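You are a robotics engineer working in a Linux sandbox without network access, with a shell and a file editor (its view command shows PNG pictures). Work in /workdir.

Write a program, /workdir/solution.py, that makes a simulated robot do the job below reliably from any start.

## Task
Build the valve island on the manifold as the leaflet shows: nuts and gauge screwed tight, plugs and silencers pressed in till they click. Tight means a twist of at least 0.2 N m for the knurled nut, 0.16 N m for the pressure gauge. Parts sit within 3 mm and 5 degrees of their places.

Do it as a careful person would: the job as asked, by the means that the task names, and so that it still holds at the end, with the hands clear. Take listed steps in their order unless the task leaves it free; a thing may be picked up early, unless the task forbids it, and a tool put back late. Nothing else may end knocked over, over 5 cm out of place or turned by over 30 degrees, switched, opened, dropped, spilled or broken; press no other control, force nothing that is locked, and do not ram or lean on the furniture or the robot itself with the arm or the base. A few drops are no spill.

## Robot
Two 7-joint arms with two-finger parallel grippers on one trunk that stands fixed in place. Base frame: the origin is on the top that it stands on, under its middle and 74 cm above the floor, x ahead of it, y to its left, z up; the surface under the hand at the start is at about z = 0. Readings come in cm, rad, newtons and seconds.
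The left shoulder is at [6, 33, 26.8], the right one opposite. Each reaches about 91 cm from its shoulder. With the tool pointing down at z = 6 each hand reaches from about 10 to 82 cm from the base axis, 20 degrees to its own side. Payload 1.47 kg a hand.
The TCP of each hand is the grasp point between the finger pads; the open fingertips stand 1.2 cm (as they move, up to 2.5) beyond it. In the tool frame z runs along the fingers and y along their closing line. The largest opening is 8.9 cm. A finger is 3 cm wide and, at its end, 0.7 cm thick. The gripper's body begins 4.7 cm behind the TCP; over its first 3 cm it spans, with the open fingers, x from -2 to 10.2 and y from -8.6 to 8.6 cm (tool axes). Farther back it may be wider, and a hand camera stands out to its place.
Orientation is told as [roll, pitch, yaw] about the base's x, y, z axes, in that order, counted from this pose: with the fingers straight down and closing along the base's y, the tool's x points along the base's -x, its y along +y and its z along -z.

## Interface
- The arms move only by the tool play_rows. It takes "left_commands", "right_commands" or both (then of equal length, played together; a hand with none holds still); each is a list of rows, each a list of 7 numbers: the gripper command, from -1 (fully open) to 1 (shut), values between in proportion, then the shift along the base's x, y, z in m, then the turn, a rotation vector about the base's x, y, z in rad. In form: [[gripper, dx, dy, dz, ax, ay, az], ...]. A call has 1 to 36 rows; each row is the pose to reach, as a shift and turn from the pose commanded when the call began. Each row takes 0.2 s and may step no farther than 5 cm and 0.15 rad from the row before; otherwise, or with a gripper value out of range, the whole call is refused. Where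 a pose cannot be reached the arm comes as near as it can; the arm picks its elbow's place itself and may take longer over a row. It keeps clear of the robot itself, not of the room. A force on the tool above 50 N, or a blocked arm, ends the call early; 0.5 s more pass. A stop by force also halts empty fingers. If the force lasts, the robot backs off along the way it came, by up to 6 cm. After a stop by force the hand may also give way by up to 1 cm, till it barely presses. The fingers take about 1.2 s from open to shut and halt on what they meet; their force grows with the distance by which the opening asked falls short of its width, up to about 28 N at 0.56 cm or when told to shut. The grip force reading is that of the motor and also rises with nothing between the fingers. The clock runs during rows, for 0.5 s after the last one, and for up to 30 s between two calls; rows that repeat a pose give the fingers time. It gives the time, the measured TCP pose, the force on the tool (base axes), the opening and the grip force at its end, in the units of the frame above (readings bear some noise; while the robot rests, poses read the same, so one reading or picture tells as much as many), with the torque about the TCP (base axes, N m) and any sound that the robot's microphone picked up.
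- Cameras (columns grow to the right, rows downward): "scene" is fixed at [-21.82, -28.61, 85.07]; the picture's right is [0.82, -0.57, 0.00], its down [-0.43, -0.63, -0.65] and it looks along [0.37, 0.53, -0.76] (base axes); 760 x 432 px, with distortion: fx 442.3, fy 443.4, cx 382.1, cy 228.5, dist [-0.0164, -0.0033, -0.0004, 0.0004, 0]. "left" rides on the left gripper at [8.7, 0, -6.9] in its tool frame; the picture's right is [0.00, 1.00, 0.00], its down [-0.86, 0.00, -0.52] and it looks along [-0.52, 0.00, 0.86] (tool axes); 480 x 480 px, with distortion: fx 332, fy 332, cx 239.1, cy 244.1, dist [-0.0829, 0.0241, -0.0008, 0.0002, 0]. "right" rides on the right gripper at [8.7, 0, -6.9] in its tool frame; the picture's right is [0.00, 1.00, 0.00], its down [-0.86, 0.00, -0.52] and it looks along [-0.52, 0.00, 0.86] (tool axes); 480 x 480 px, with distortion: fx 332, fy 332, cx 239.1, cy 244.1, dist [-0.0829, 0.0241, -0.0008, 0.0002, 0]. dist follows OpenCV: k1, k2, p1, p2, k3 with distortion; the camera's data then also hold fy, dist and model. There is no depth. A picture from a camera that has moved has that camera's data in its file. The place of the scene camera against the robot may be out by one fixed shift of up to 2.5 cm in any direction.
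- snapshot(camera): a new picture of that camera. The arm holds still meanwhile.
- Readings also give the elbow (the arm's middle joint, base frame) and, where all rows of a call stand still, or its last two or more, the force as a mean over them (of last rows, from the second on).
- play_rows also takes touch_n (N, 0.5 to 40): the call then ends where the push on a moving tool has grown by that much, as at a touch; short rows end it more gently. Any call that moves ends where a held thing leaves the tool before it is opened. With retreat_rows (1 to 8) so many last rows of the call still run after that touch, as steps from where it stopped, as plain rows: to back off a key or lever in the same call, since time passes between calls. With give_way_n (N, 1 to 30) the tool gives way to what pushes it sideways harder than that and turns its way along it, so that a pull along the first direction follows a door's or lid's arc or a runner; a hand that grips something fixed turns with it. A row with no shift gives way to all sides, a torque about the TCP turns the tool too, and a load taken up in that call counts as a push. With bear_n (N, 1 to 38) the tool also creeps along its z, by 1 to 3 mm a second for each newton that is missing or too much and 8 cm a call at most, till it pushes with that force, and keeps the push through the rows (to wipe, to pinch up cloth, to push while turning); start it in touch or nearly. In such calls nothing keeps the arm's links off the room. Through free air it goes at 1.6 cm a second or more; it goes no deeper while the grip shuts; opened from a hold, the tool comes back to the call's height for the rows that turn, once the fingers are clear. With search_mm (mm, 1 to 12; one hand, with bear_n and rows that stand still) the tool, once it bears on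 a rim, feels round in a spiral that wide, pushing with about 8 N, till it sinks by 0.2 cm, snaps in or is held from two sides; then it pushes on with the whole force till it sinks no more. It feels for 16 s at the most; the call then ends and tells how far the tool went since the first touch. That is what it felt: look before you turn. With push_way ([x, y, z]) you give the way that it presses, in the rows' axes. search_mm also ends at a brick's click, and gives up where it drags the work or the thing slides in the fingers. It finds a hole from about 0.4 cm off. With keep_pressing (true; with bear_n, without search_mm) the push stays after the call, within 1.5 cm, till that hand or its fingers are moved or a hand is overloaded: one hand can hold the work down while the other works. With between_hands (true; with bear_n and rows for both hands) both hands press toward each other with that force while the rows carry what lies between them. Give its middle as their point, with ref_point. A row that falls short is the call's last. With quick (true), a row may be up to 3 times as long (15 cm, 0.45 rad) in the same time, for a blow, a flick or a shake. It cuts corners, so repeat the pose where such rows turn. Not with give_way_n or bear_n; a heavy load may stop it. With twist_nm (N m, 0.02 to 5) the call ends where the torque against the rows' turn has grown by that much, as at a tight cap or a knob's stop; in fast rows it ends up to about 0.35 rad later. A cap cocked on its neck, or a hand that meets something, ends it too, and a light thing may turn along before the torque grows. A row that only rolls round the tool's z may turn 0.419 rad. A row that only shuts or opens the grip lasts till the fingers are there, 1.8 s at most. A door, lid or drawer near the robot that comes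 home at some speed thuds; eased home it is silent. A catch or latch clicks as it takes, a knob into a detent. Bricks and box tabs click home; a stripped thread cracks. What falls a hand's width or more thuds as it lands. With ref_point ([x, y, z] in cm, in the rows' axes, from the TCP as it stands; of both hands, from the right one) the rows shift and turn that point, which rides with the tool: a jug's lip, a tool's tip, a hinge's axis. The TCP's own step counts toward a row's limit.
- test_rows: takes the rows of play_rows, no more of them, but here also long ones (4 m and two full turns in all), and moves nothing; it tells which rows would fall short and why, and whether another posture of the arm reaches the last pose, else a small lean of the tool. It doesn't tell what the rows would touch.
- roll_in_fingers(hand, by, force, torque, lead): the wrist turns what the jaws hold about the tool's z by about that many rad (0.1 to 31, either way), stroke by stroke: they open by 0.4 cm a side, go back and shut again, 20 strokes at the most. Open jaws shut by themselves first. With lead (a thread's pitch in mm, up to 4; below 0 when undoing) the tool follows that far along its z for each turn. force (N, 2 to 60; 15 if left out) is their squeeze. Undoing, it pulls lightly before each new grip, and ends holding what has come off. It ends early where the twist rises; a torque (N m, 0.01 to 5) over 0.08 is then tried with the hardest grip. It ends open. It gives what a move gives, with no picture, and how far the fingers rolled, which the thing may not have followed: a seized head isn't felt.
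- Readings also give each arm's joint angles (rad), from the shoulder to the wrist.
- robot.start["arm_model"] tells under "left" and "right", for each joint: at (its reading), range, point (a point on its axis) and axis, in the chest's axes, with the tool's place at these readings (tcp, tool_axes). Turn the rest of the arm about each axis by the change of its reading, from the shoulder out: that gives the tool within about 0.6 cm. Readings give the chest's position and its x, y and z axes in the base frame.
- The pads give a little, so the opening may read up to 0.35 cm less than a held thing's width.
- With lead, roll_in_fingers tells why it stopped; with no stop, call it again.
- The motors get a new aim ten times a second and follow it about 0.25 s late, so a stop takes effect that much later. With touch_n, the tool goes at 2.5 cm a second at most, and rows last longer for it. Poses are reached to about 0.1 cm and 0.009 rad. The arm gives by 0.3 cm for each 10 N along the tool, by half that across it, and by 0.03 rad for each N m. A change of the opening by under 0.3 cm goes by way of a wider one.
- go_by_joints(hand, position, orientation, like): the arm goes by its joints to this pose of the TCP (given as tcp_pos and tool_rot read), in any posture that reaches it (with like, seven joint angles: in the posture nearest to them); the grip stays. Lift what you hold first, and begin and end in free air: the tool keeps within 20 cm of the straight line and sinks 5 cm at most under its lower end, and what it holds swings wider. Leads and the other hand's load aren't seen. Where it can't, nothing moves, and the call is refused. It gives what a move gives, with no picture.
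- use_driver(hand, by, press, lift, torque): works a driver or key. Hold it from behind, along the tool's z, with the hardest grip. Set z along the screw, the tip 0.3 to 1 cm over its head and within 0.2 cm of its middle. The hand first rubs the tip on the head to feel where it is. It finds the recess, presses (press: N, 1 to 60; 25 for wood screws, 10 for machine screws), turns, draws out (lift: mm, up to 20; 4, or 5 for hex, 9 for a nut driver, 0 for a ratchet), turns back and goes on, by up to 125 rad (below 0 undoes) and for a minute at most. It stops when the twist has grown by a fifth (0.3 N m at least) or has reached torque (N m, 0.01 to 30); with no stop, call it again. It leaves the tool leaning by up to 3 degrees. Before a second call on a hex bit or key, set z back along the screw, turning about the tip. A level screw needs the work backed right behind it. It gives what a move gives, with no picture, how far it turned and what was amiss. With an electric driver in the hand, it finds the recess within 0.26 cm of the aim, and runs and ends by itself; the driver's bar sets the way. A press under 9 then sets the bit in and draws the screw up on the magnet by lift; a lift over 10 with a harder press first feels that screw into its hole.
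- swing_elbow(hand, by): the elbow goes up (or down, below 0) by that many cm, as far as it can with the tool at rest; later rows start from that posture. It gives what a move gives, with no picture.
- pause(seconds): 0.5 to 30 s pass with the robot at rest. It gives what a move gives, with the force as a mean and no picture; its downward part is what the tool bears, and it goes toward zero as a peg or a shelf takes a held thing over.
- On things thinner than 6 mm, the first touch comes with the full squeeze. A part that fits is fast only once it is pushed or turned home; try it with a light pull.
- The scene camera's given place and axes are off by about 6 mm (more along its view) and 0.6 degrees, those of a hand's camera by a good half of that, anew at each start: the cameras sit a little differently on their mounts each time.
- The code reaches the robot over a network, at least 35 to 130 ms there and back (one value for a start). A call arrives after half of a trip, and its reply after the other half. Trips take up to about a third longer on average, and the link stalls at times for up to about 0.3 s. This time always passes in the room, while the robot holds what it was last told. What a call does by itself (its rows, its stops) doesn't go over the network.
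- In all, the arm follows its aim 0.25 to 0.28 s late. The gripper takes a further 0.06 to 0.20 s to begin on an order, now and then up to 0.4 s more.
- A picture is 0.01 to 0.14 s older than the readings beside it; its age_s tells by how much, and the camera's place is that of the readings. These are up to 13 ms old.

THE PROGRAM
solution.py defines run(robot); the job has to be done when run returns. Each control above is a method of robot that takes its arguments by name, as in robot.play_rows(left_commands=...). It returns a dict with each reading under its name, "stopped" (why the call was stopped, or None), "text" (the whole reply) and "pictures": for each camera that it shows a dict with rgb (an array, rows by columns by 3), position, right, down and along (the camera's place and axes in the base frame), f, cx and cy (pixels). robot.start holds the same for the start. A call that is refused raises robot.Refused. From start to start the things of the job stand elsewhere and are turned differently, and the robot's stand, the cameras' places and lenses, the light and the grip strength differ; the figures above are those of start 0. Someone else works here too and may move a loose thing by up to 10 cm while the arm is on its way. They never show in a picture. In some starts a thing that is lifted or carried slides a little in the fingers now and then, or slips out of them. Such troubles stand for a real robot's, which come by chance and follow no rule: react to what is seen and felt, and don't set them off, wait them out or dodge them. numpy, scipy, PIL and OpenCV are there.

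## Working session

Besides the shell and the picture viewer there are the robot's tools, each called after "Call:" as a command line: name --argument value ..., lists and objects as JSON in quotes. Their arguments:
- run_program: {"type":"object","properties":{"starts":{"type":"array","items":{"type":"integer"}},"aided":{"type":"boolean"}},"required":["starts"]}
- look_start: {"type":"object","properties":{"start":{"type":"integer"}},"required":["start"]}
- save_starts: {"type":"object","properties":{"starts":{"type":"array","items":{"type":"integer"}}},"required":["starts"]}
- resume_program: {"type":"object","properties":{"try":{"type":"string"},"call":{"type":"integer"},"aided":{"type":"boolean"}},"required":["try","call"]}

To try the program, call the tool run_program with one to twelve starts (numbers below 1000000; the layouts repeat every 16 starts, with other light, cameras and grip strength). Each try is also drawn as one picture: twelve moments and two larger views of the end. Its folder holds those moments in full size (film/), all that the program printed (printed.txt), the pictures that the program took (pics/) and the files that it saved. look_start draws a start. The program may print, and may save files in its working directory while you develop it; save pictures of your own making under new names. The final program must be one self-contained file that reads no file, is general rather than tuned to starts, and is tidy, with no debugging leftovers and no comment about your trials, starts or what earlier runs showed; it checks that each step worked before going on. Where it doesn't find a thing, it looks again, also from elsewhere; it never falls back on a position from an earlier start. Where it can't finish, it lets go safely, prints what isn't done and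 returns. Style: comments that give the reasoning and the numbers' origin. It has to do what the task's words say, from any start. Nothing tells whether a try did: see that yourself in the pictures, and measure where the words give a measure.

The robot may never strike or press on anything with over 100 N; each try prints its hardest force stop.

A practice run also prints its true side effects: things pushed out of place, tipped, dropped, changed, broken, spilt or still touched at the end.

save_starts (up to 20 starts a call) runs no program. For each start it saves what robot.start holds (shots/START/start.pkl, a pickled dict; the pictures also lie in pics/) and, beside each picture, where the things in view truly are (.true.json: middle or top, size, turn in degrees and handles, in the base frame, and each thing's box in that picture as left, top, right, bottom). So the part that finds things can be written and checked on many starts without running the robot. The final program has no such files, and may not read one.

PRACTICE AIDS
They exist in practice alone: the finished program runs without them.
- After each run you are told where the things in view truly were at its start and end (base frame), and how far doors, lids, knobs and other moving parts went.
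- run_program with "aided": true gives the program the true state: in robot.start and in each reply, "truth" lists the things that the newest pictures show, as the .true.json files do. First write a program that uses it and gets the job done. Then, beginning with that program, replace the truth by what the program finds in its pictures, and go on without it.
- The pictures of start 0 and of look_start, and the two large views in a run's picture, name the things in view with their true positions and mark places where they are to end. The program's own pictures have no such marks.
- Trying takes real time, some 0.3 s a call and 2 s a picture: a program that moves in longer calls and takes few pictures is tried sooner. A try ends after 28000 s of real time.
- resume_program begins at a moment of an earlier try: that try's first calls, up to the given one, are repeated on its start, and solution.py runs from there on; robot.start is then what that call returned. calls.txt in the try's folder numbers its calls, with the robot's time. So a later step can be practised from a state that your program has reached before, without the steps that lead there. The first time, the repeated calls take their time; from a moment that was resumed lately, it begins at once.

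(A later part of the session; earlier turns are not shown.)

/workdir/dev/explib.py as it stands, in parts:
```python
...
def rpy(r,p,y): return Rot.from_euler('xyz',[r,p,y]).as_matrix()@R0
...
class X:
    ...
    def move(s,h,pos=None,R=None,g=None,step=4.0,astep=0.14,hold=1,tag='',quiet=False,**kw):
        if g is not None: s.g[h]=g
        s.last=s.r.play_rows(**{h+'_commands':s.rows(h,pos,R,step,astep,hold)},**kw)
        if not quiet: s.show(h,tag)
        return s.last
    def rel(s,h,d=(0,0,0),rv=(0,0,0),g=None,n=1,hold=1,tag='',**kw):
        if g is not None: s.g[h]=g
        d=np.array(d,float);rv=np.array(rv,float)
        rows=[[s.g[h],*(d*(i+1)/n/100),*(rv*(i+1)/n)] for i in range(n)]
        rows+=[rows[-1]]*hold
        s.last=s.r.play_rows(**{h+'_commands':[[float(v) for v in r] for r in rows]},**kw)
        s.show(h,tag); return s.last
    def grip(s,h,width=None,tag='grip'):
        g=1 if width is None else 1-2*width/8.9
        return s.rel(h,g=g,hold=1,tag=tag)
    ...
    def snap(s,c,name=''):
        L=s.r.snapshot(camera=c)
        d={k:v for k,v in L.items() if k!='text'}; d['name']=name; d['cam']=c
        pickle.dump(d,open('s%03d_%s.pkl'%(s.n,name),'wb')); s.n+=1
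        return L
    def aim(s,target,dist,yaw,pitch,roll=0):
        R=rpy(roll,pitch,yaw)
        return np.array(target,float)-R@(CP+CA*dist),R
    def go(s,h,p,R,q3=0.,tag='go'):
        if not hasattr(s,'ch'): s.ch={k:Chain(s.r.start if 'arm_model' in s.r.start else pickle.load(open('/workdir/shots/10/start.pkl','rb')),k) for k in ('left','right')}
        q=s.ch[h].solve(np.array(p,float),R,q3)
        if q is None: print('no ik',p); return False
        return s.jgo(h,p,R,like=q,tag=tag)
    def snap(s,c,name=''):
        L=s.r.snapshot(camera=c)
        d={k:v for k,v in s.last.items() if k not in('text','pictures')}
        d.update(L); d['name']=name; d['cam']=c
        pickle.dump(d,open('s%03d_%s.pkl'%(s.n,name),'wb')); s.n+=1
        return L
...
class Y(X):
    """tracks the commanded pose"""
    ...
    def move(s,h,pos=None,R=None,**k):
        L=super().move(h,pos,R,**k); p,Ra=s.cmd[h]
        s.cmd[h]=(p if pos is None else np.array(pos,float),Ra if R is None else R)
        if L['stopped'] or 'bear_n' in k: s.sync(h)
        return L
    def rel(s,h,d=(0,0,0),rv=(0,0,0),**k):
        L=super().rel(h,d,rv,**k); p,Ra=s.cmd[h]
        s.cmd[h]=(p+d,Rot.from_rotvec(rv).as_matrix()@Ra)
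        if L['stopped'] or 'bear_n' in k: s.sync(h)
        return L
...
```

```bash
cd /workdir; ls -la . dev runs; cat dev/kin0.py dev/explib.py dev/mk.sh
```

```text
.:
total 36
drwxr-xr-x  7 agent agent 4096 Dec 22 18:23 .
drwxr-xr-x 22 root  root  4096 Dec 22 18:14 ..
drwxr-xr-x  2 agent agent 4096 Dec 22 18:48 dev
drwxr-xr-x  2 agent agent 4096 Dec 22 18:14 pics
drwxr-xr-x 11 agent agent 4096 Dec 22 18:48 runs
drwxr-xr-x 18 agent agent 4096 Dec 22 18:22 shots
-rw-r--r--  1 agent agent 7406 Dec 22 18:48 solution.py
drwxr-xr-x  3 agent agent 4096 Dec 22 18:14 start0

dev:
total 80
drwxr-xr-x 2 agent agent 4096 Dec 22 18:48 .
drwxr-xr-x 7 agent agent 4096 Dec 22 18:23 ..
-rw-r--r-- 1 agent agent 3150 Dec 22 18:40 ba0.py
-rw-r--r-- 1 agent agent 2354 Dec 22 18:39 ba1.py
-rw-r--r-- 1 agent agent  293 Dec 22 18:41 cal10.pkl
-rw-r--r-- 1 agent agent  734 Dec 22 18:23 e1.py
-rw-r--r-- 1 agent agent  886 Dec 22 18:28 e2.py
-rw-r--r-- 1 agent agent  300 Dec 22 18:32 e3.py
-rw-r--r-- 1 agent agent 1404 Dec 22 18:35 e4.py
-rw-r--r-- 1 agent agent 1440 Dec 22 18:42 e5.py
-rw-r--r-- 1 agent agent  805 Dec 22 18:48 e6.py
-rw-r--r-- 1 agent agent 5672 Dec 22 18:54 explib.py
-rw-r--r-- 1 agent agent 1782 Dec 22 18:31 kin0.py
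-rw-r--r-- 1 agent agent 2155 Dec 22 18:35 links.py
-rwxr-xr-x 1 agent agent   86 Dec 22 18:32 mk.sh
-rw-r--r-- 1 agent agent  689 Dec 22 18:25 mont.py
-rw-r--r-- 1 agent agent  877 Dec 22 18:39 pm.py
-rw-r--r-- 1 agent agent 1305 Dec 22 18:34 vis0.py

runs:
total 44
drwxr-xr-x 11 agent agent 4096 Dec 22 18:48 .
drwxr-xr-x  7 agent agent 4096 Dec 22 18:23 ..
drwxr-xr-x  4 agent agent 4096 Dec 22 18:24 002_start0
drwxr-xr-x  4 agent agent 4096 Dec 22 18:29 003_start0
drwxr-xr-x  4 agent agent 4096 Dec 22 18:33 004_start0
drwxr-xr-x  4 agent agent 4096 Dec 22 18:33 004_start1
drwxr-xr-x  4 agent agent 4096 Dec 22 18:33 004_start5
drwxr-xr-x  4 agent agent 4096 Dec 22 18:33 004_start7
drwxr-xr-x  4 agent agent 4096 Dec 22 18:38 005_start10
drwxr-xr-x  4 agent agent 4096 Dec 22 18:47 006_start10
drwxr-xr-x  3 agent agent 4096 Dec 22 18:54 007_start10
import numpy as np, math
from scipy.spatial.transform import Rotation as Rot
def rod(a,t):
    x,y,z=a; c=math.cos(t); s=math.sin(t); C=1-c
    return np.array([[c+x*x*C,x*y*C-z*s,x*z*C+y*s],[y*x*C+z*s,c+y*y*C,y*z*C-x*s],[z*x*C-y*s,z*y*C+x*s,c+z*z*C]])
class Chain:
    def __init__(s,start,h):
        m=start['arm_model'][h]; c=np.array(start['chest position'])
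        s.at=np.array(m['at']); s.rng=np.array(m['range']); s.P=np.array(m['point'])+c
        s.A=np.array(m['axis']); s.A/=np.linalg.norm(s.A,axis=1)[:,None]
        s.tcp=np.array(m['tcp'])+c; s.R=Rot.from_matrix(np.array(m['tool_axes']).T).as_matrix()
    def fk(s,q):
        R=np.eye(3); t=np.zeros(3); P=[];A=[]
        for i in range(7):
            P.append(R@s.P[i]+t); A.append(R@s.A[i])
            Ri=rod(s.A[i],q[i]-s.at[i]); t=t+R@(s.P[i]-Ri@s.P[i]); R=R@Ri
        return R@s.tcp+t,R@s.R,np.array(P),np.array(A)
    def jac(s,q):
        p,R,P,A=s.fk(q); return p,R,np.vstack([np.cross(A,p-P).T,A.T])
    def ik(s,p,R,q,free=(0,1,3,4,5,6),it=60):
        q=np.array(q,float); free=list(free); W=np.array([1,1,1,20,20,20.])
        for _ in range(it):
            pp,RR,J=s.jac(q); e=np.r_[p-pp,Rot.from_matrix(R@RR.T).as_rotvec()]*W
            if np.abs(e).max()<1e-3: return q
            J=(J*W[:,None])[:,free]; d=J.T@np.linalg.solve(J@J.T+0.5*np.eye(6),e)
            q[free]+=d*min(1,0.5/np.abs(d).max())
        return None
    def solve(s,p,R,q3=0.):
        b=s.P[0]; az=math.atan2(p[1]-b[1],p[0]-b[0])
        q=np.array([az*np.sign(s.A[0,2])-q3*0.8,-0.3,q3,2.0,0,1.4,0.])
        pp,RR,P,A=s.fk(q)
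        x=RR.T@R[:,0]; q[6]=math.atan2(x[1],x[0])*np.sign(A[6]@RR[:,2])
        q=s.ik(p,R,q)
        if q is None: return None
        q[6]=(q[6]+math.pi)%(2*math.pi)-math.pi
        return q
import numpy as np, pickle, math, time
_LOG=open('log.txt','w')
def print(*a): _LOG.write(' '.join(str(v) for v in a)+'\n'); _LOG.flush()
from scipy.spatial.transform import Rotation as Rot
R0=np.diag([-1.,1,-1])
def rpy(r,p,y): return Rot.from_euler('xyz',[r,p,y]).as_matrix()@R0
def torpy(R): return [float(v) for v in Rot.from_matrix(R@R0).as_euler('xyz')]
CP=np.array([8.75,0,-6.93]); CA=np.array([-0.517,0,0.856])
class X:
    def __init__(s,robot):
        s.r=robot; s.last=robot.start; s.g={'left':-1,'right':-1}; s.n=0; s.log=[]; s.t0=time.time()
    def pose(s,h):
        return np.array(s.last[h+'_tcp_pos'],float), rpy(*s.last[h+'_tool_rot'])
    def show(s,h,tag='',text=False):
        L=s.last
        extra=[l for l in L['text'].split('\n') if not l.startswith(('time','left_','right_','chest','left joints','right joints','head pan','stopped'))]
        print(tag,'t',L['time'],h[0],L[h+'_tcp_pos'],L[h+'_tool_rot'],'F',L[h+'_ft_force'],'T',L[h+'_torque'],'op',L[h+'_opening'],'gf',L[h+'_grip_force'],L['stopped'] or '',extra or '')
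    def rows(s,h,pos,R,step=4.0,astep=0.14,hold=0):
        p0,Ra=s.pose(h)
        pos=p0 if pos is None else np.array(pos,float)
        R=Ra if R is None else R
        d=pos-p0; rv=Rot.from_matrix(R@Ra.T).as_rotvec()
        n=max(1,math.ceil(np.linalg.norm(d)/step),math.ceil(np.linalg.norm(rv)/astep))
        rows=[[s.g[h],*(d*(i+1)/n/100),*(rv*(i+1)/n)] for i in range(n)]
        rows+= [rows[-1]]*hold
        return [[float(v) for v in r] for r in rows]
    def move(s,h,pos=None,R=None,g=None,step=4.0,astep=0.14,hold=1,tag='',quiet=False,**kw):
        if g is not None: s.g[h]=g
        s.last=s.r.play_rows(**{h+'_commands':s.rows(h,pos,R,step,astep,hold)},**kw)
        if not quiet: s.show(h,tag)
        return s.last
    def rel(s,h,d=(0,0,0),rv=(0,0,0),g=None,n=1,hold=1,tag='',**kw):
        if g is not None: s.g[h]=g
        d=np.array(d,float);rv=np.array(rv,float)
        rows=[[s.g[h],*(d*(i+1)/n/100),*(rv*(i+1)/n)] for i in range(n)]
        rows+=[rows[-1]]*hold
        s.last=s.r.play_rows(**{h+'_commands':[[float(v) for v in r] for r in rows]},**kw)
        s.show(h,tag); return s.last
    def grip(s,h,width=None,tag='grip'):
        g=1 if width is None else 1-2*width/8.9
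        return s.rel(h,g=g,hold=1,tag=tag)
    def jgo(s,h,pos,R,like=None,tag='jgo'):
        kw={} if like is None else {'like':[float(v) for v in like]}
        try:
            s.last=s.r.go_by_joints(hand=h,position=[float(v) for v in pos],orientation=torpy(R),**kw); s.show(h,tag); return True
        except s.r.Refused as e:
            print(tag,'refused',e); return False
    def snap(s,c,name=''):
        L=s.r.snapshot(camera=c)
        d={k:v for k,v in L.items() if k!='text'}; d['name']=name; d['cam']=c
        pickle.dump(d,open('s%03d_%s.pkl'%(s.n,name),'wb')); s.n+=1
        return L
    def aim(s,target,dist,yaw,pitch,roll=0):
        R=rpy(roll,pitch,yaw)
        return np.array(target,float)-R@(CP+CA*dist),R
    def go(s,h,p,R,q3=0.,tag='go'):
        if not hasattr(s,'ch'): s.ch={k:Chain(s.r.start if 'arm_model' in s.r.start else pickle.load(open('/workdir/shots/10/start.pkl','rb')),k) for k in ('left','right')}
        q=s.ch[h].solve(np.array(p,float),R,q3)
        if q is None: print('no ik',p); return False
        return s.jgo(h,p,R,like=q,tag=tag)
    def snap(s,c,name=''):
        L=s.r.snapshot(camera=c)
        d={k:v for k,v in s.last.items() if k not in('text','pictures')}
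        d.update(L); d['name']=name; d['cam']=c
        pickle.dump(d,open('s%03d_%s.pkl'%(s.n,name),'wb')); s.n+=1
        return L
    def home(s):
        for h,sg in (('left',1),('right',-1)):
            p,R=s.pose(h)
            if p[2]<36: s.move(h,[p[0],p[1],36],R)
        todo=['left','right']
        todo.sort(key=lambda h:-abs(s.pose(h)[0][1]-(33 if h=='left' else -33)))
        for h in todo+todo:
            sg=1 if h=='left' else -1
            if np.linalg.norm(s.pose(h)[0]-[34,sg*36,40])>1: s.go(h,[34,sg*36,40],rpy(0,0,math.pi))
    def fine(s,h,p,R,n=2):
        for i in range(n):
            p0,Ra=s.pose(h); d=np.array(p)-p0; rv=Rot.from_matrix(R@Ra.T).as_rotvec()
            if np.abs(d).max()<0.025 and np.abs(rv).max()<0.003: break
            s.rel(h,d,rv,hold=1,tag=' fine')
    def call(s,name,h,**kw):
        s.last=getattr(s.r,name)(hand=h,**kw); s.show(h,name); return s.last
    def pause(s,h,t=0.5):
        s.last=s.r.pause(seconds=t); s.show(h,'pause'); return s.last
    def pick(s,h,p,yaw,w,name):
        R=rpy(0,0,yaw); p=np.array(p,float)
        s.grip(h,w+2.0); s.go(h,p+[0,0,12],R); s.move(h,p+[0,0,3.5],R); s.fine(h,p+[0,0,3.5],R); s.snap(h,name+'_pre')
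        s.move(h,p,R,step=1); s.fine(h,p,R); s.grip(h); s.snap(h,name+'_grip')
        s.rel(h,(0,0,13),n=5); s.snap(h,name+'_held')

class Y(X):
    """tracks the commanded pose"""
    def __init__(s,robot):
        super().__init__(robot); s.cmd={h:X.pose(s,h) for h in ('left','right')}
    def pose(s,h): return s.cmd[h]
    def sync(s,h): s.cmd[h]=X.pose(s,h)
    def jgo(s,h,pos,R,**k):
        ok=super().jgo(h,pos,R,**k)
        if ok: s.cmd[h]=(np.array(pos,float),R)
        return ok
    def move(s,h,pos=None,R=None,**k):
        L=super().move(h,pos,R,**k); p,Ra=s.cmd[h]
        s.cmd[h]=(p if pos is None else np.array(pos,float),Ra if R is None else R)
        if L['stopped'] or 'bear_n' in k: s.sync(h)
        return L
    def rel(s,h,d=(0,0,0),rv=(0,0,0),**k):
        L=super().rel(h,d,rv,**k); p,Ra=s.cmd[h]
        s.cmd[h]=(p+d,Rot.from_rotvec(rv).as_matrix()@Ra)
        if L['stopped'] or 'bear_n' in k: s.sync(h)
        return L
    def fine(s,*a,**k): pass
#!/bin/bash
cat /workdir/dev/kin0.py /workdir/dev/explib.py $1 > /workdir/solution.py
```

```bash
cd /workdir; cat dev/vis0.py dev/ba0.py dev/links.py dev/pm.py; cat solution.py | tail -40
```

```text
import numpy as np, cv2, pickle, glob
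class Cam:
    def __init__(s,p):
        s.rgb=p['rgb']; s.pos=np.array(p['position'],float)
        R=np.array([p['right'],p['down'],p['along']],float).T
        u,_,v=np.linalg.svd(R); s.R=u@v
        s.fx=p['f']; s.fy=p.get('fy',p['f']); s.cx=p['cx']; s.cy=p['cy']; s.dist=np.array(p.get('dist',np.zeros(5)),float)
    def proj(s,P):
        c=(np.asarray(P,float)-s.pos)@s.R; z=np.maximum(c[...,2],1e-3)
        x=c[...,0]/z; y=c[...,1]/z; r=np.minimum(x*x+y*y,2.0); k1,k2,p1,p2,k3=s.dist
        g=1+r*(k1+r*(k2+r*k3))
        return np.stack([s.cx+s.fx*(x*g+2*p1*x*y+p2*(r+2*x*x)),s.cy+s.fy*(y*g+p1*(r+2*y*y)+2*p2*x*y)],-1)
    def ray(s,uv):
        uv=np.asarray(uv,float); K=np.array([[s.fx,0,s.cx],[0,s.fy,s.cy],[0,0,1]])
        n=cv2.undistortPointsIter(uv.reshape(-1,1,2),K,s.dist,None,None,(3,30,1e-9)).reshape(uv.shape)
        return np.concatenate([n,np.ones(uv.shape[:-1]+(1,))],-1)@s.R.T
    def plane(s,uv,z):
        d=s.ray(uv); return s.pos+d*((z-s.pos[2])/d[...,2])[...,None]
    def ortho(s,x0,x1,y0,y1,z,res):
        X,Y=np.meshgrid(np.arange(x1,x0,-res),np.arange(y1,y0,-res),indexing='ij')
        uv=s.proj(np.stack([X,Y,np.full_like(X,z)],-1)).astype(np.float32)
        return cv2.remap(s.rgb,uv[...,0],uv[...,1],cv2.INTER_LINEAR),uv
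import sys; sys.path.insert(0,'/workdir/dev')
from vis0 import *; from kin0 import *
from scipy.optimize import least_squares
from scipy import ndimage as ndi
np.set_printoptions(precision=3,suppress=True,linewidth=170)
R0=np.diag([-1.,1,-1])
def rpy(r,p,y): return Rot.from_euler('xyz',[r,p,y]).as_matrix()@R0
def load(f):
    d=pickle.load(open(f,'rb')); h=d['cam']; c=Cam(d['pictures'][h]); c.h=h; c.d=d; c.f=f
    c.tp=np.array(d[h+'_tcp_pos']); c.tR=rpy(*d[h+'_tool_rot']); c.q=np.array(d[h+'_joint angles']); return c
def dots(c,z=3.0,box=(12,28,-20,25),res=0.04):
    im,uv=c.ortho(*box,z,res); g=im.astype(np.float32).mean(2)
    bg=cv2.morphologyEx(cv2.GaussianBlur(g,(0,0),1.5),cv2.MORPH_CLOSE,cv2.getStructuringElement(cv2.MORPH_ELLIPSE,(31,31)))
    r=cv2.GaussianBlur(g,(0,0),1)/np.maximum(bg,1)
    lab,n=ndi.label(r<0.68); out=[]
    for i,sl in enumerate(ndi.find_objects(lab)):
        m=lab[sl]==i+1; a=m.sum()*res*res
        if not 0.3<a<1.3: continue
        yy,xx=np.nonzero(m); ev=np.linalg.eigvalsh(np.cov(yy,xx))
        if ev[1]>1.25*ev[0] or a/(4*np.pi*np.sqrt(ev.prod())*res*res)<0.97: continue
        P=np.array([box[1]-(yy.mean()+sl[0].start)*res,box[3]-(xx.mean()+sl[1].start)*res,z])
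        out.append((P,c.proj(P),2*np.sqrt(a/np.pi)))
    return out
if __name__=='__main__':
    cams=[load(f) for f in sorted(glob.glob('/workdir/runs/005_start10/s*man.pkl'))]
    for c in cams[:9:2]+cams[9::2]: print(c.h,c.tR.T@(c.pos-c.tp),Rot.from_matrix(c.tR.T@c.R).as_rotvec())
    pts=[];obs=[]
    for k,c in enumerate(cams):
        for P,uv,d in dots(c):
            j=[i for i,Q in enumerate(pts) if np.linalg.norm(np.mean(Q,0)[:2]-P[:2])<0.62]
            if not j: pts.append([P]); j=[len(pts)-1]
            else: pts[j[0]].append(P)
            obs.append((k,j[0],uv,d))
    for Q in sorted(pts,key=lambda Q:(round(Q[0][1]/3),Q[0][0])): print(len(Q),np.mean(Q,0),np.std(Q,0))
    pickle.dump((obs,pts),open('/tmp/obs.pkl','wb'))
def calib(c,x=None):
    if x is None: x=pickle.load(open('/workdir/dev/cal10.pkl','rb'))
    v={'left':[0.009,-0.054,-0.135,-0.003,0.005,-0.003],'right':[0.447,0.196,0.67,-0.005,-0.002,0.001]}[c.h] if not isinstance(x,dict) else x[c.h]
    p=c.tp+c.tR@[8.65,0,-6.93]; R=c.tR@np.array([[0,1,0],[-.856,0,-.517],[-.517,0,.856]]).T
    c.pos=p+R@v[:3]; c.R=R@Rot.from_rotvec(v[3:]).as_matrix(); return c
def rect(c,o,ex,ey,xr,yr,res,grid=1.0,gain=1.0):
    X,Y=np.meshgrid(np.arange(xr[0],xr[1],res),np.arange(yr[0],yr[1],res))
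    uv=c.proj(np.array(o)+X[...,None]*ex+Y[...,None]*ey).astype(np.float32)
    im=cv2.remap(c.rgb,uv[...,0],uv[...,1],cv2.INTER_CUBIC)[...,::-1].copy()
    im=(255*(im/255.)**(1/gain)).astype(np.uint8)
    for gx in np.arange(np.ceil(xr[0]/grid),xr[1]/grid)*grid:
        u=int(round((gx-xr[0])/res))
        for gy in np.arange(np.ceil(yr[0]/grid),yr[1]/grid)*grid:
            v=int(round((gy-yr[0])/res)); cv2.circle(im,(u,v),1 if (gx and gy) else 2,(0,0,255),-1)
            if gx==0 and round(gy/grid)%2==0: cv2.putText(im,'%g'%gy,(2,v+4),0,0.35,(0,255,255))
        if round(gx/grid)%2==0: cv2.putText(im,'%g'%gx,(u-6,10),0,0.35,(0,255,255))
    return im
import sys; sys.path.insert(0,'/workdir/dev')
from vis0 import *; from kin0 import *
def frames(c,q):
    R=np.eye(3); t=np.zeros(3); out=[(R,t)]
    for i in range(7):
        Ri=rod(c.A[i],q[i]-c.at[i]); t=t+R@(c.P[i]-Ri@c.P[i]); R=R@Ri; out.append((R,t))
    return out
# link index, a, b, radius in zero config relative to the arm's foot
CAPS=[(0,(0,0,0),(0,0,15),5.0),
(1,(0,0,15),(0,0,26.7),5.0),
(2,(0,0,26.7),(0,8,26.7),5.0),(2,(0,8,26.7),(0,8,38),5.0),(2,(0,8,38),(0,0,38),5.0),(2,(0,0,38),(0,0,45),4.8),
(3,(0,0,45),(0,0,50),4.6),(3,(0,0,50),(5.25,0,56),4.6),
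(4,(5.25,0,56),(5.25,-7.5,56),4.6),(4,(5.25,-7.5,56),(-2.5,-7.5,63),4.6),(4,(-2.5,-7.5,63),(-2.5,0,63),4.6),(4,(-2.5,0,63),(-2.5,0,74),4.6),
(5,(-2.5,0,74),(-2.5,-6,82),3.6),(5,(-2.5,-6,82),(-2.5,-6,90.3),3.6),
(6,(-2.5,-6,90.3),(-2.5,2,90.3),4.5),(6,(-2.5,1,90.3),(-10.1,0,90),4.5),(6,(-10.1,0,88.5),(-10.1,0,97),4.5),
(7,(-10.1,0,97),(-10.1,0,106),4.2)]
def caps(c,q,CAPS=CAPS,mir=1):
    F0=frames(c,np.zeros(7)); F=frames(c,q); foot=c.P[0]*[1,1,0]; out=[]
    for i,a,b,r in CAPS:
        pts=[]
        for p in (a,b):
            p=np.array(p,float)*[1,mir,1]+foot; p=F0[i][0].T@(p-F0[i][1]); pts.append(F[i][0]@p+F[i][1])
        out.append((pts[0],pts[1],r))
    return out
def draw(im,cam,cs,sc=1,col=(0,0,255)):
    m=np.zeros(im.shape[:2],np.uint8)
    rng=np.random.default_rng(0); S=rng.normal(size=(400,3)); S/=np.linalg.norm(S,axis=1)[:,None]
    for a,b,r in cs:
        P=np.vstack([a+S*r,b+S*r])
        if ((P-cam.pos)@cam.R[:,2]).min()<3: continue
        cv2.fillConvexPoly(m,cv2.convexHull((cam.proj(P)*sc).astype(np.int32)),255)
    cn,_=cv2.findContours(m,cv2.RETR_LIST,cv2.CHAIN_APPROX_NONE); cv2.drawContours(im,cn,-1,col,1)
if __name__=='__main__':
    ims=[]
    for i in map(int,sys.argv[1:]):
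        s=pickle.load(open(f'/workdir/shots/{i}/start.pkl','rb')); cam=Cam(s['pictures']['scene']); im=cam.rgb[...,::-1].copy()
        for h in ('left','right'):
            c=Chain(s,h); draw(im,cam,caps(c,c.at,mir=-1 if h=='left' else 1))
        ims.append(im)
    cv2.imwrite('/tmp/a.png',np.vstack([np.hstack(ims[2*i:2*i+2]) for i in range(len(ims)//2)]))
import sys,cv2,numpy as np,pickle
# usage: pm.py out cols scale crop(x0,y0,x1,y1 or -) files...
out,cols,sc,crop=sys.argv[1],int(sys.argv[2]),float(sys.argv[3]),sys.argv[4]
ims=[]
for f in sys.argv[5:]:
    if f.endswith('.pkl'):
        d=pickle.load(open(f,'rb')); im=list(d['pictures'].values())[0]['rgb'][...,::-1].copy()
    else: im=cv2.imread(f)
    if crop!='-':
        a,b,c,e=map(int,crop.split(',')); im=im[b:e,a:c]
    im=cv2.resize(im,None,fx=sc,fy=sc,interpolation=cv2.INTER_CUBIC if sc>1 else cv2.INTER_AREA)
    cv2.putText(im,f.split('/')[-1][:-4],(3,14),0,0.5,(0,255,255),1)
    ims.append(im)
H=max(i.shape[0] for i in ims);W=max(i.shape[1] for i in ims)
ims=[cv2.copyMakeBorder(i,0,H-i.shape[0],0,W-i.shape[1],0) for i in ims]
while len(ims)%cols: ims.append(ims[0]*0)
cv2.imwrite(out,np.vstack([np.hstack(ims[i:i+cols]) for i in range(0,len(ims),cols)]))
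        L=s.r.snapshot(camera=c)
        d={k:v for k,v in s.last.items() if k not in('text','pictures')}
        d.update(L); d['name']=name; d['cam']=c
        pickle.dump(d,open('s%03d_%s.pkl'%(s.n,name),'wb')); s.n+=1
        return L
    def home(s):
        for h,sg in (('left',1),('right',-1)):
            p,R=s.pose(h)
            if p[2]<36: s.move(h,[p[0],p[1],36],R)
        todo=['left','right']
        todo.sort(key=lambda h:-abs(s.pose(h)[0][1]-(33 if h=='left' else -33)))
        for h in todo+todo:
            sg=1 if h=='left' else -1
            if np.linalg.norm(s.pose(h)[0]-[34,sg*36,40])>1: s.go(h,[34,sg*36,40],rpy(0,0,math.pi))
    def fine(s,h,p,R,n=2):
        for i in range(n):
            p0,Ra=s.pose(h); d=np.array(p)-p0; rv=Rot.from_matrix(R@Ra.T).as_rotvec()
            if np.abs(d).max()<0.025 and np.abs(rv).max()<0.003: break
            s.rel(h,d,rv,hold=1,tag=' fine')
    def call(s,name,h,**kw):
        s.last=getattr(s.r,name)(hand=h,**kw); s.show(h,name); return s.last
    def pause(s,h,t=0.5):
        s.last=s.r.pause(seconds=t); s.show(h,'pause'); return s.last
    def pick(s,h,p,yaw,w,name):
        R=rpy(0,0,yaw); p=np.array(p,float)
        s.grip(h,w+2.0); s.go(h,p+[0,0,12],R); s.move(h,p+[0,0,3.5],R); s.fine(h,p+[0,0,3.5],R); s.snap(h,name+'_pre')
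        s.move(h,p,R,step=1); s.fine(h,p,R); s.grip(h); s.snap(h,name+'_grip')
        s.rel(h,(0,0,13),n=5); s.snap(h,name+'_held')
def run(robot):
    x=X(robot); pi=math.pi; h='right'
    print(list(robot.start.keys()))
    x.g[h]=0.1; x.rel(h,(0,0,9),n=4)
    rng=np.random.default_rng(0)
    def err(tag,c):
        p,R=x.pose(h); print('ERR',tag,np.round(p-c,2),np.round(Rot.from_matrix(R@R1.T).as_rotvec()*1000))
    R1=rpy(0,0,pi)
    for rep in range(2):
        c=np.array([23.,5+rep,22]); x.go(h,c,R1); err('go',c)
        for d,n,hold in [((0,0,0),1,1),((0,0,-2),2,1),((0,0,0),1,1),((0,0,0),1,6),((0,0,-1),5,1),((0,0,-1),5,4),((0.05,0,0),1,1),((0.05,0,0),1,1),((0.05,0,0),1,1),((0.05,0,0),1,1),((-0.05,0,0),1,1),((-0.05,0,0),1,1),((-0.05,0,0),1,1),((0,0.05,0),1,1),((0,0.05,0),1,1),((0,0.05,0),1,1),((0,0,-.3),1,1),((0,0,-.3),1,1),((0,0,-.3),1,1),((0,0,5),2,1)]:
            x.rel(h,d,n=n,hold=hold); c=c+d; err((d,n,hold),c)
```

View /workdir/start0/pics/000_scene.png

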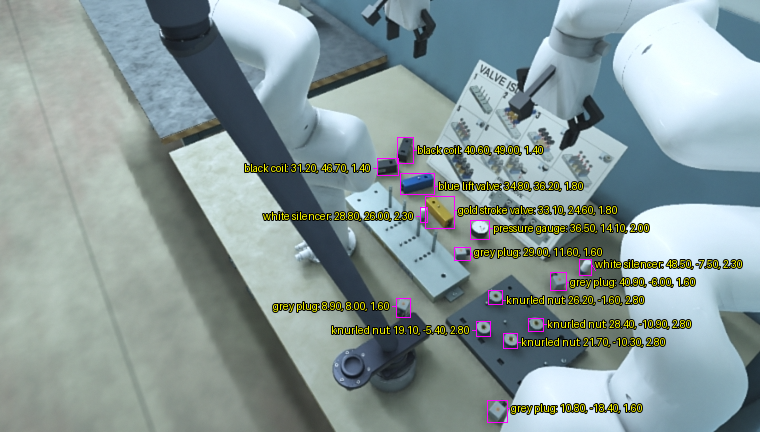

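```bash
cd /workdir; cat > dev/e7.py <<'EOF'
def run(robot):
    x=Y(robot); pi=math.pi; h='right'
    x.g[h]=0.1; x.rel(h,(0,0,12),n=4)
    def pick(p,yaw,w,name):
        R=rpy(0,0,yaw); p=np.array(p,float)
        x.grip(h,w+2.0); x.go(h,p+[0,0,16],R); x.move(h,p+[0,0,3.5],R); x.snap(h,name+'_pre')
        x.move(h,p,R,step=1); x.grip(h); x.rel(h,(0,0,16),n=5); x.snap(h,name+'_held')
    def side(name):
        x.go(h,[32,2,22],rpy(0,0,pi)); 
        p,R=x.aim([32,2,19.5],19,pi/2,-0.55); x.go('left',p,R); x.snap('left',name+'_side')
        x.go('left',[34,36,40],rpy(0,0,pi))
    def press(n,st=0.1):
        for i in range(n):
            L=x.rel(h,(0,0,-st),hold=2,tag='  step')
            if L[h+'_ft_force'][2]>32 or 'click' in L['text']: break
    # plug
    pick([39.71,-29.89,3.6],math.radians(135+270),2.2,'plug'); side('plug')
    R=rpy(0,0,pi); x.go(h,[18.8,6.8,18],R); x.snap(h,'plug_over'); x.move(h,[18.8,6.8,12.6],R); x.snap(h,'plug_over2')
    x.rel(h,(0,0,-2.5),n=10,touch_n=3,tag='touch'); press(14)
    x.snap(h,'plug_in'); x.rel(h,(0,0,0.5),n=3,hold=3,tag='pull'); x.rel(h,(0,0,-0.3),n=2,hold=3,tag='back'); x.grip(h,4.0); x.rel(h,(0,0,8),n=3); x.snap(h,'plug_done')
    # silencer
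    pick([33.3,-10.0,4.9],pi/2,1.6,'sil'); side('sil')
    R=rpy(0,0,pi/2*3); x.go(h,[18.4,18.8,20],R); x.move(h,[18.4,18.8,8.6],R); x.snap(h,'sil_over')
    x.rel(h,(0,0,-2.5),n=10,touch_n=3,tag='touch'); press(14)
    x.snap(h,'sil_in'); x.rel(h,(0,0,0.5),n=3,hold=3,tag='pull'); x.rel(h,(0,0,-0.3),n=2,hold=3,tag='back'); x.grip(h,3.2); x.rel(h,(0,0,12),n=4); x.snap(h,'sil_done')
    # gauge
    pick([39.0,-5.38,4.0],pi/2,4.2,'gauge'); side('gauge')
    R=rpy(0,0,pi/2); x.go(h,[21,-11,20],R); x.move(h,[21,-11,7.8],R); x.snap(h,'gauge_over')
    x.rel(h,(0,0,-2.5),n=10,touch_n=3,tag='touch'); x.snap(h,'gauge_on')
EOF
dev/mk.sh dev/e7.py
```

```text
(no output)
```

Call:
resume_program --try "runs/006_start10" --call 81

```text
start 10: the program ran to its end; ended at 363 s after 91 calls; force stops 0; side effects: air gauge is still touched; picture: runs/008_start10/film.png
truly, at the start (base frame, cm): blue lift valve middle [20.0, 32.1, 1.8], turned 85.0 degrees; black coil middle [6.7, 9.2, 1.4], turned 101.0 degrees; gold stroke valve middle [44.3, 55.3, 1.8], turned 67.0 degrees; black coil middle [24.8, 60.5, 1.4], turned 2.0 degrees; black coil middle [39.6, 42.8, 1.4], turned 76.0 degrees; blue lift valve middle [10.5, 24.5, 1.8], turned -76.0 degrees; black coil middle [30.8, 36.3, 1.4], turned 173.0 degrees; knurled nut middle [29.6, -22.0, 2.8], turned -88.0 degrees; grey plug middle [9.0, -19.4, 1.8], turned 94.0 degrees; knurled nut middle [21.0, -22.3, 2.8], turned -87.0 degrees; grey plug middle [9.0, -8.7, 1.6], turned 93.0 degrees; knurled nut middle [21.5, -30.5, 2.8], turned -54.0 degrees; grey plug middle [40.1, -29.5, 1.6], turned 135.0 degrees; knurled nut middle [26.1, -35.5, 2.8], turned -79.0 degrees; grey plug middle [30.6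, -45.8, 1.6], turned 36.0 degrees; white silencer middle [33.3, -10.0, 2.3], turned 33.0 degrees
truly, at the end (base frame, cm): blue lift valve middle [20.0, 32.1, 1.8], turned 85.0 degrees; black coil middle [6.7, 9.2, 1.4], turned 101.0 degrees; gold stroke valve middle [20.8, 6.8, 4.6], turned -90.0 degrees; black coil middle [24.8, 60.5, 1.4], turned 2.0 degrees; gold stroke valve middle [7.4, 53.1, 1.8], turned 152.0 degrees; black coil middle [21.2, 6.8, 7.2], turned -90.0 degrees; blue lift valve middle [10.5, 24.5, 1.8], turned -76.0 degrees; black coil middle [30.8, 36.3, 1.4], turned 173.0 degrees; knurled nut middle [23.4, 6.8, 9.4], turned 178.0 degrees; grey plug middle [9.0, -19.4, 1.8], turned 94.0 degrees; grey plug middle [9.0, -8.7, 1.6], turned 93.0 degrees; knurled nut middle [21.5, -30.5, 2.8], turned -54.0 degrees; grey plug middle [18.3, 6.8, 9.4], turned -90.0 degrees; grey plug middle [30.6, -45.8, 1.6], turned 36.0 degrees; white silencer middle [18.4, 18.8, 3.8], turned -144.0 degrees; white silencer middle [9.5, -3.6, 2.3], turned -117.0 degrees
```

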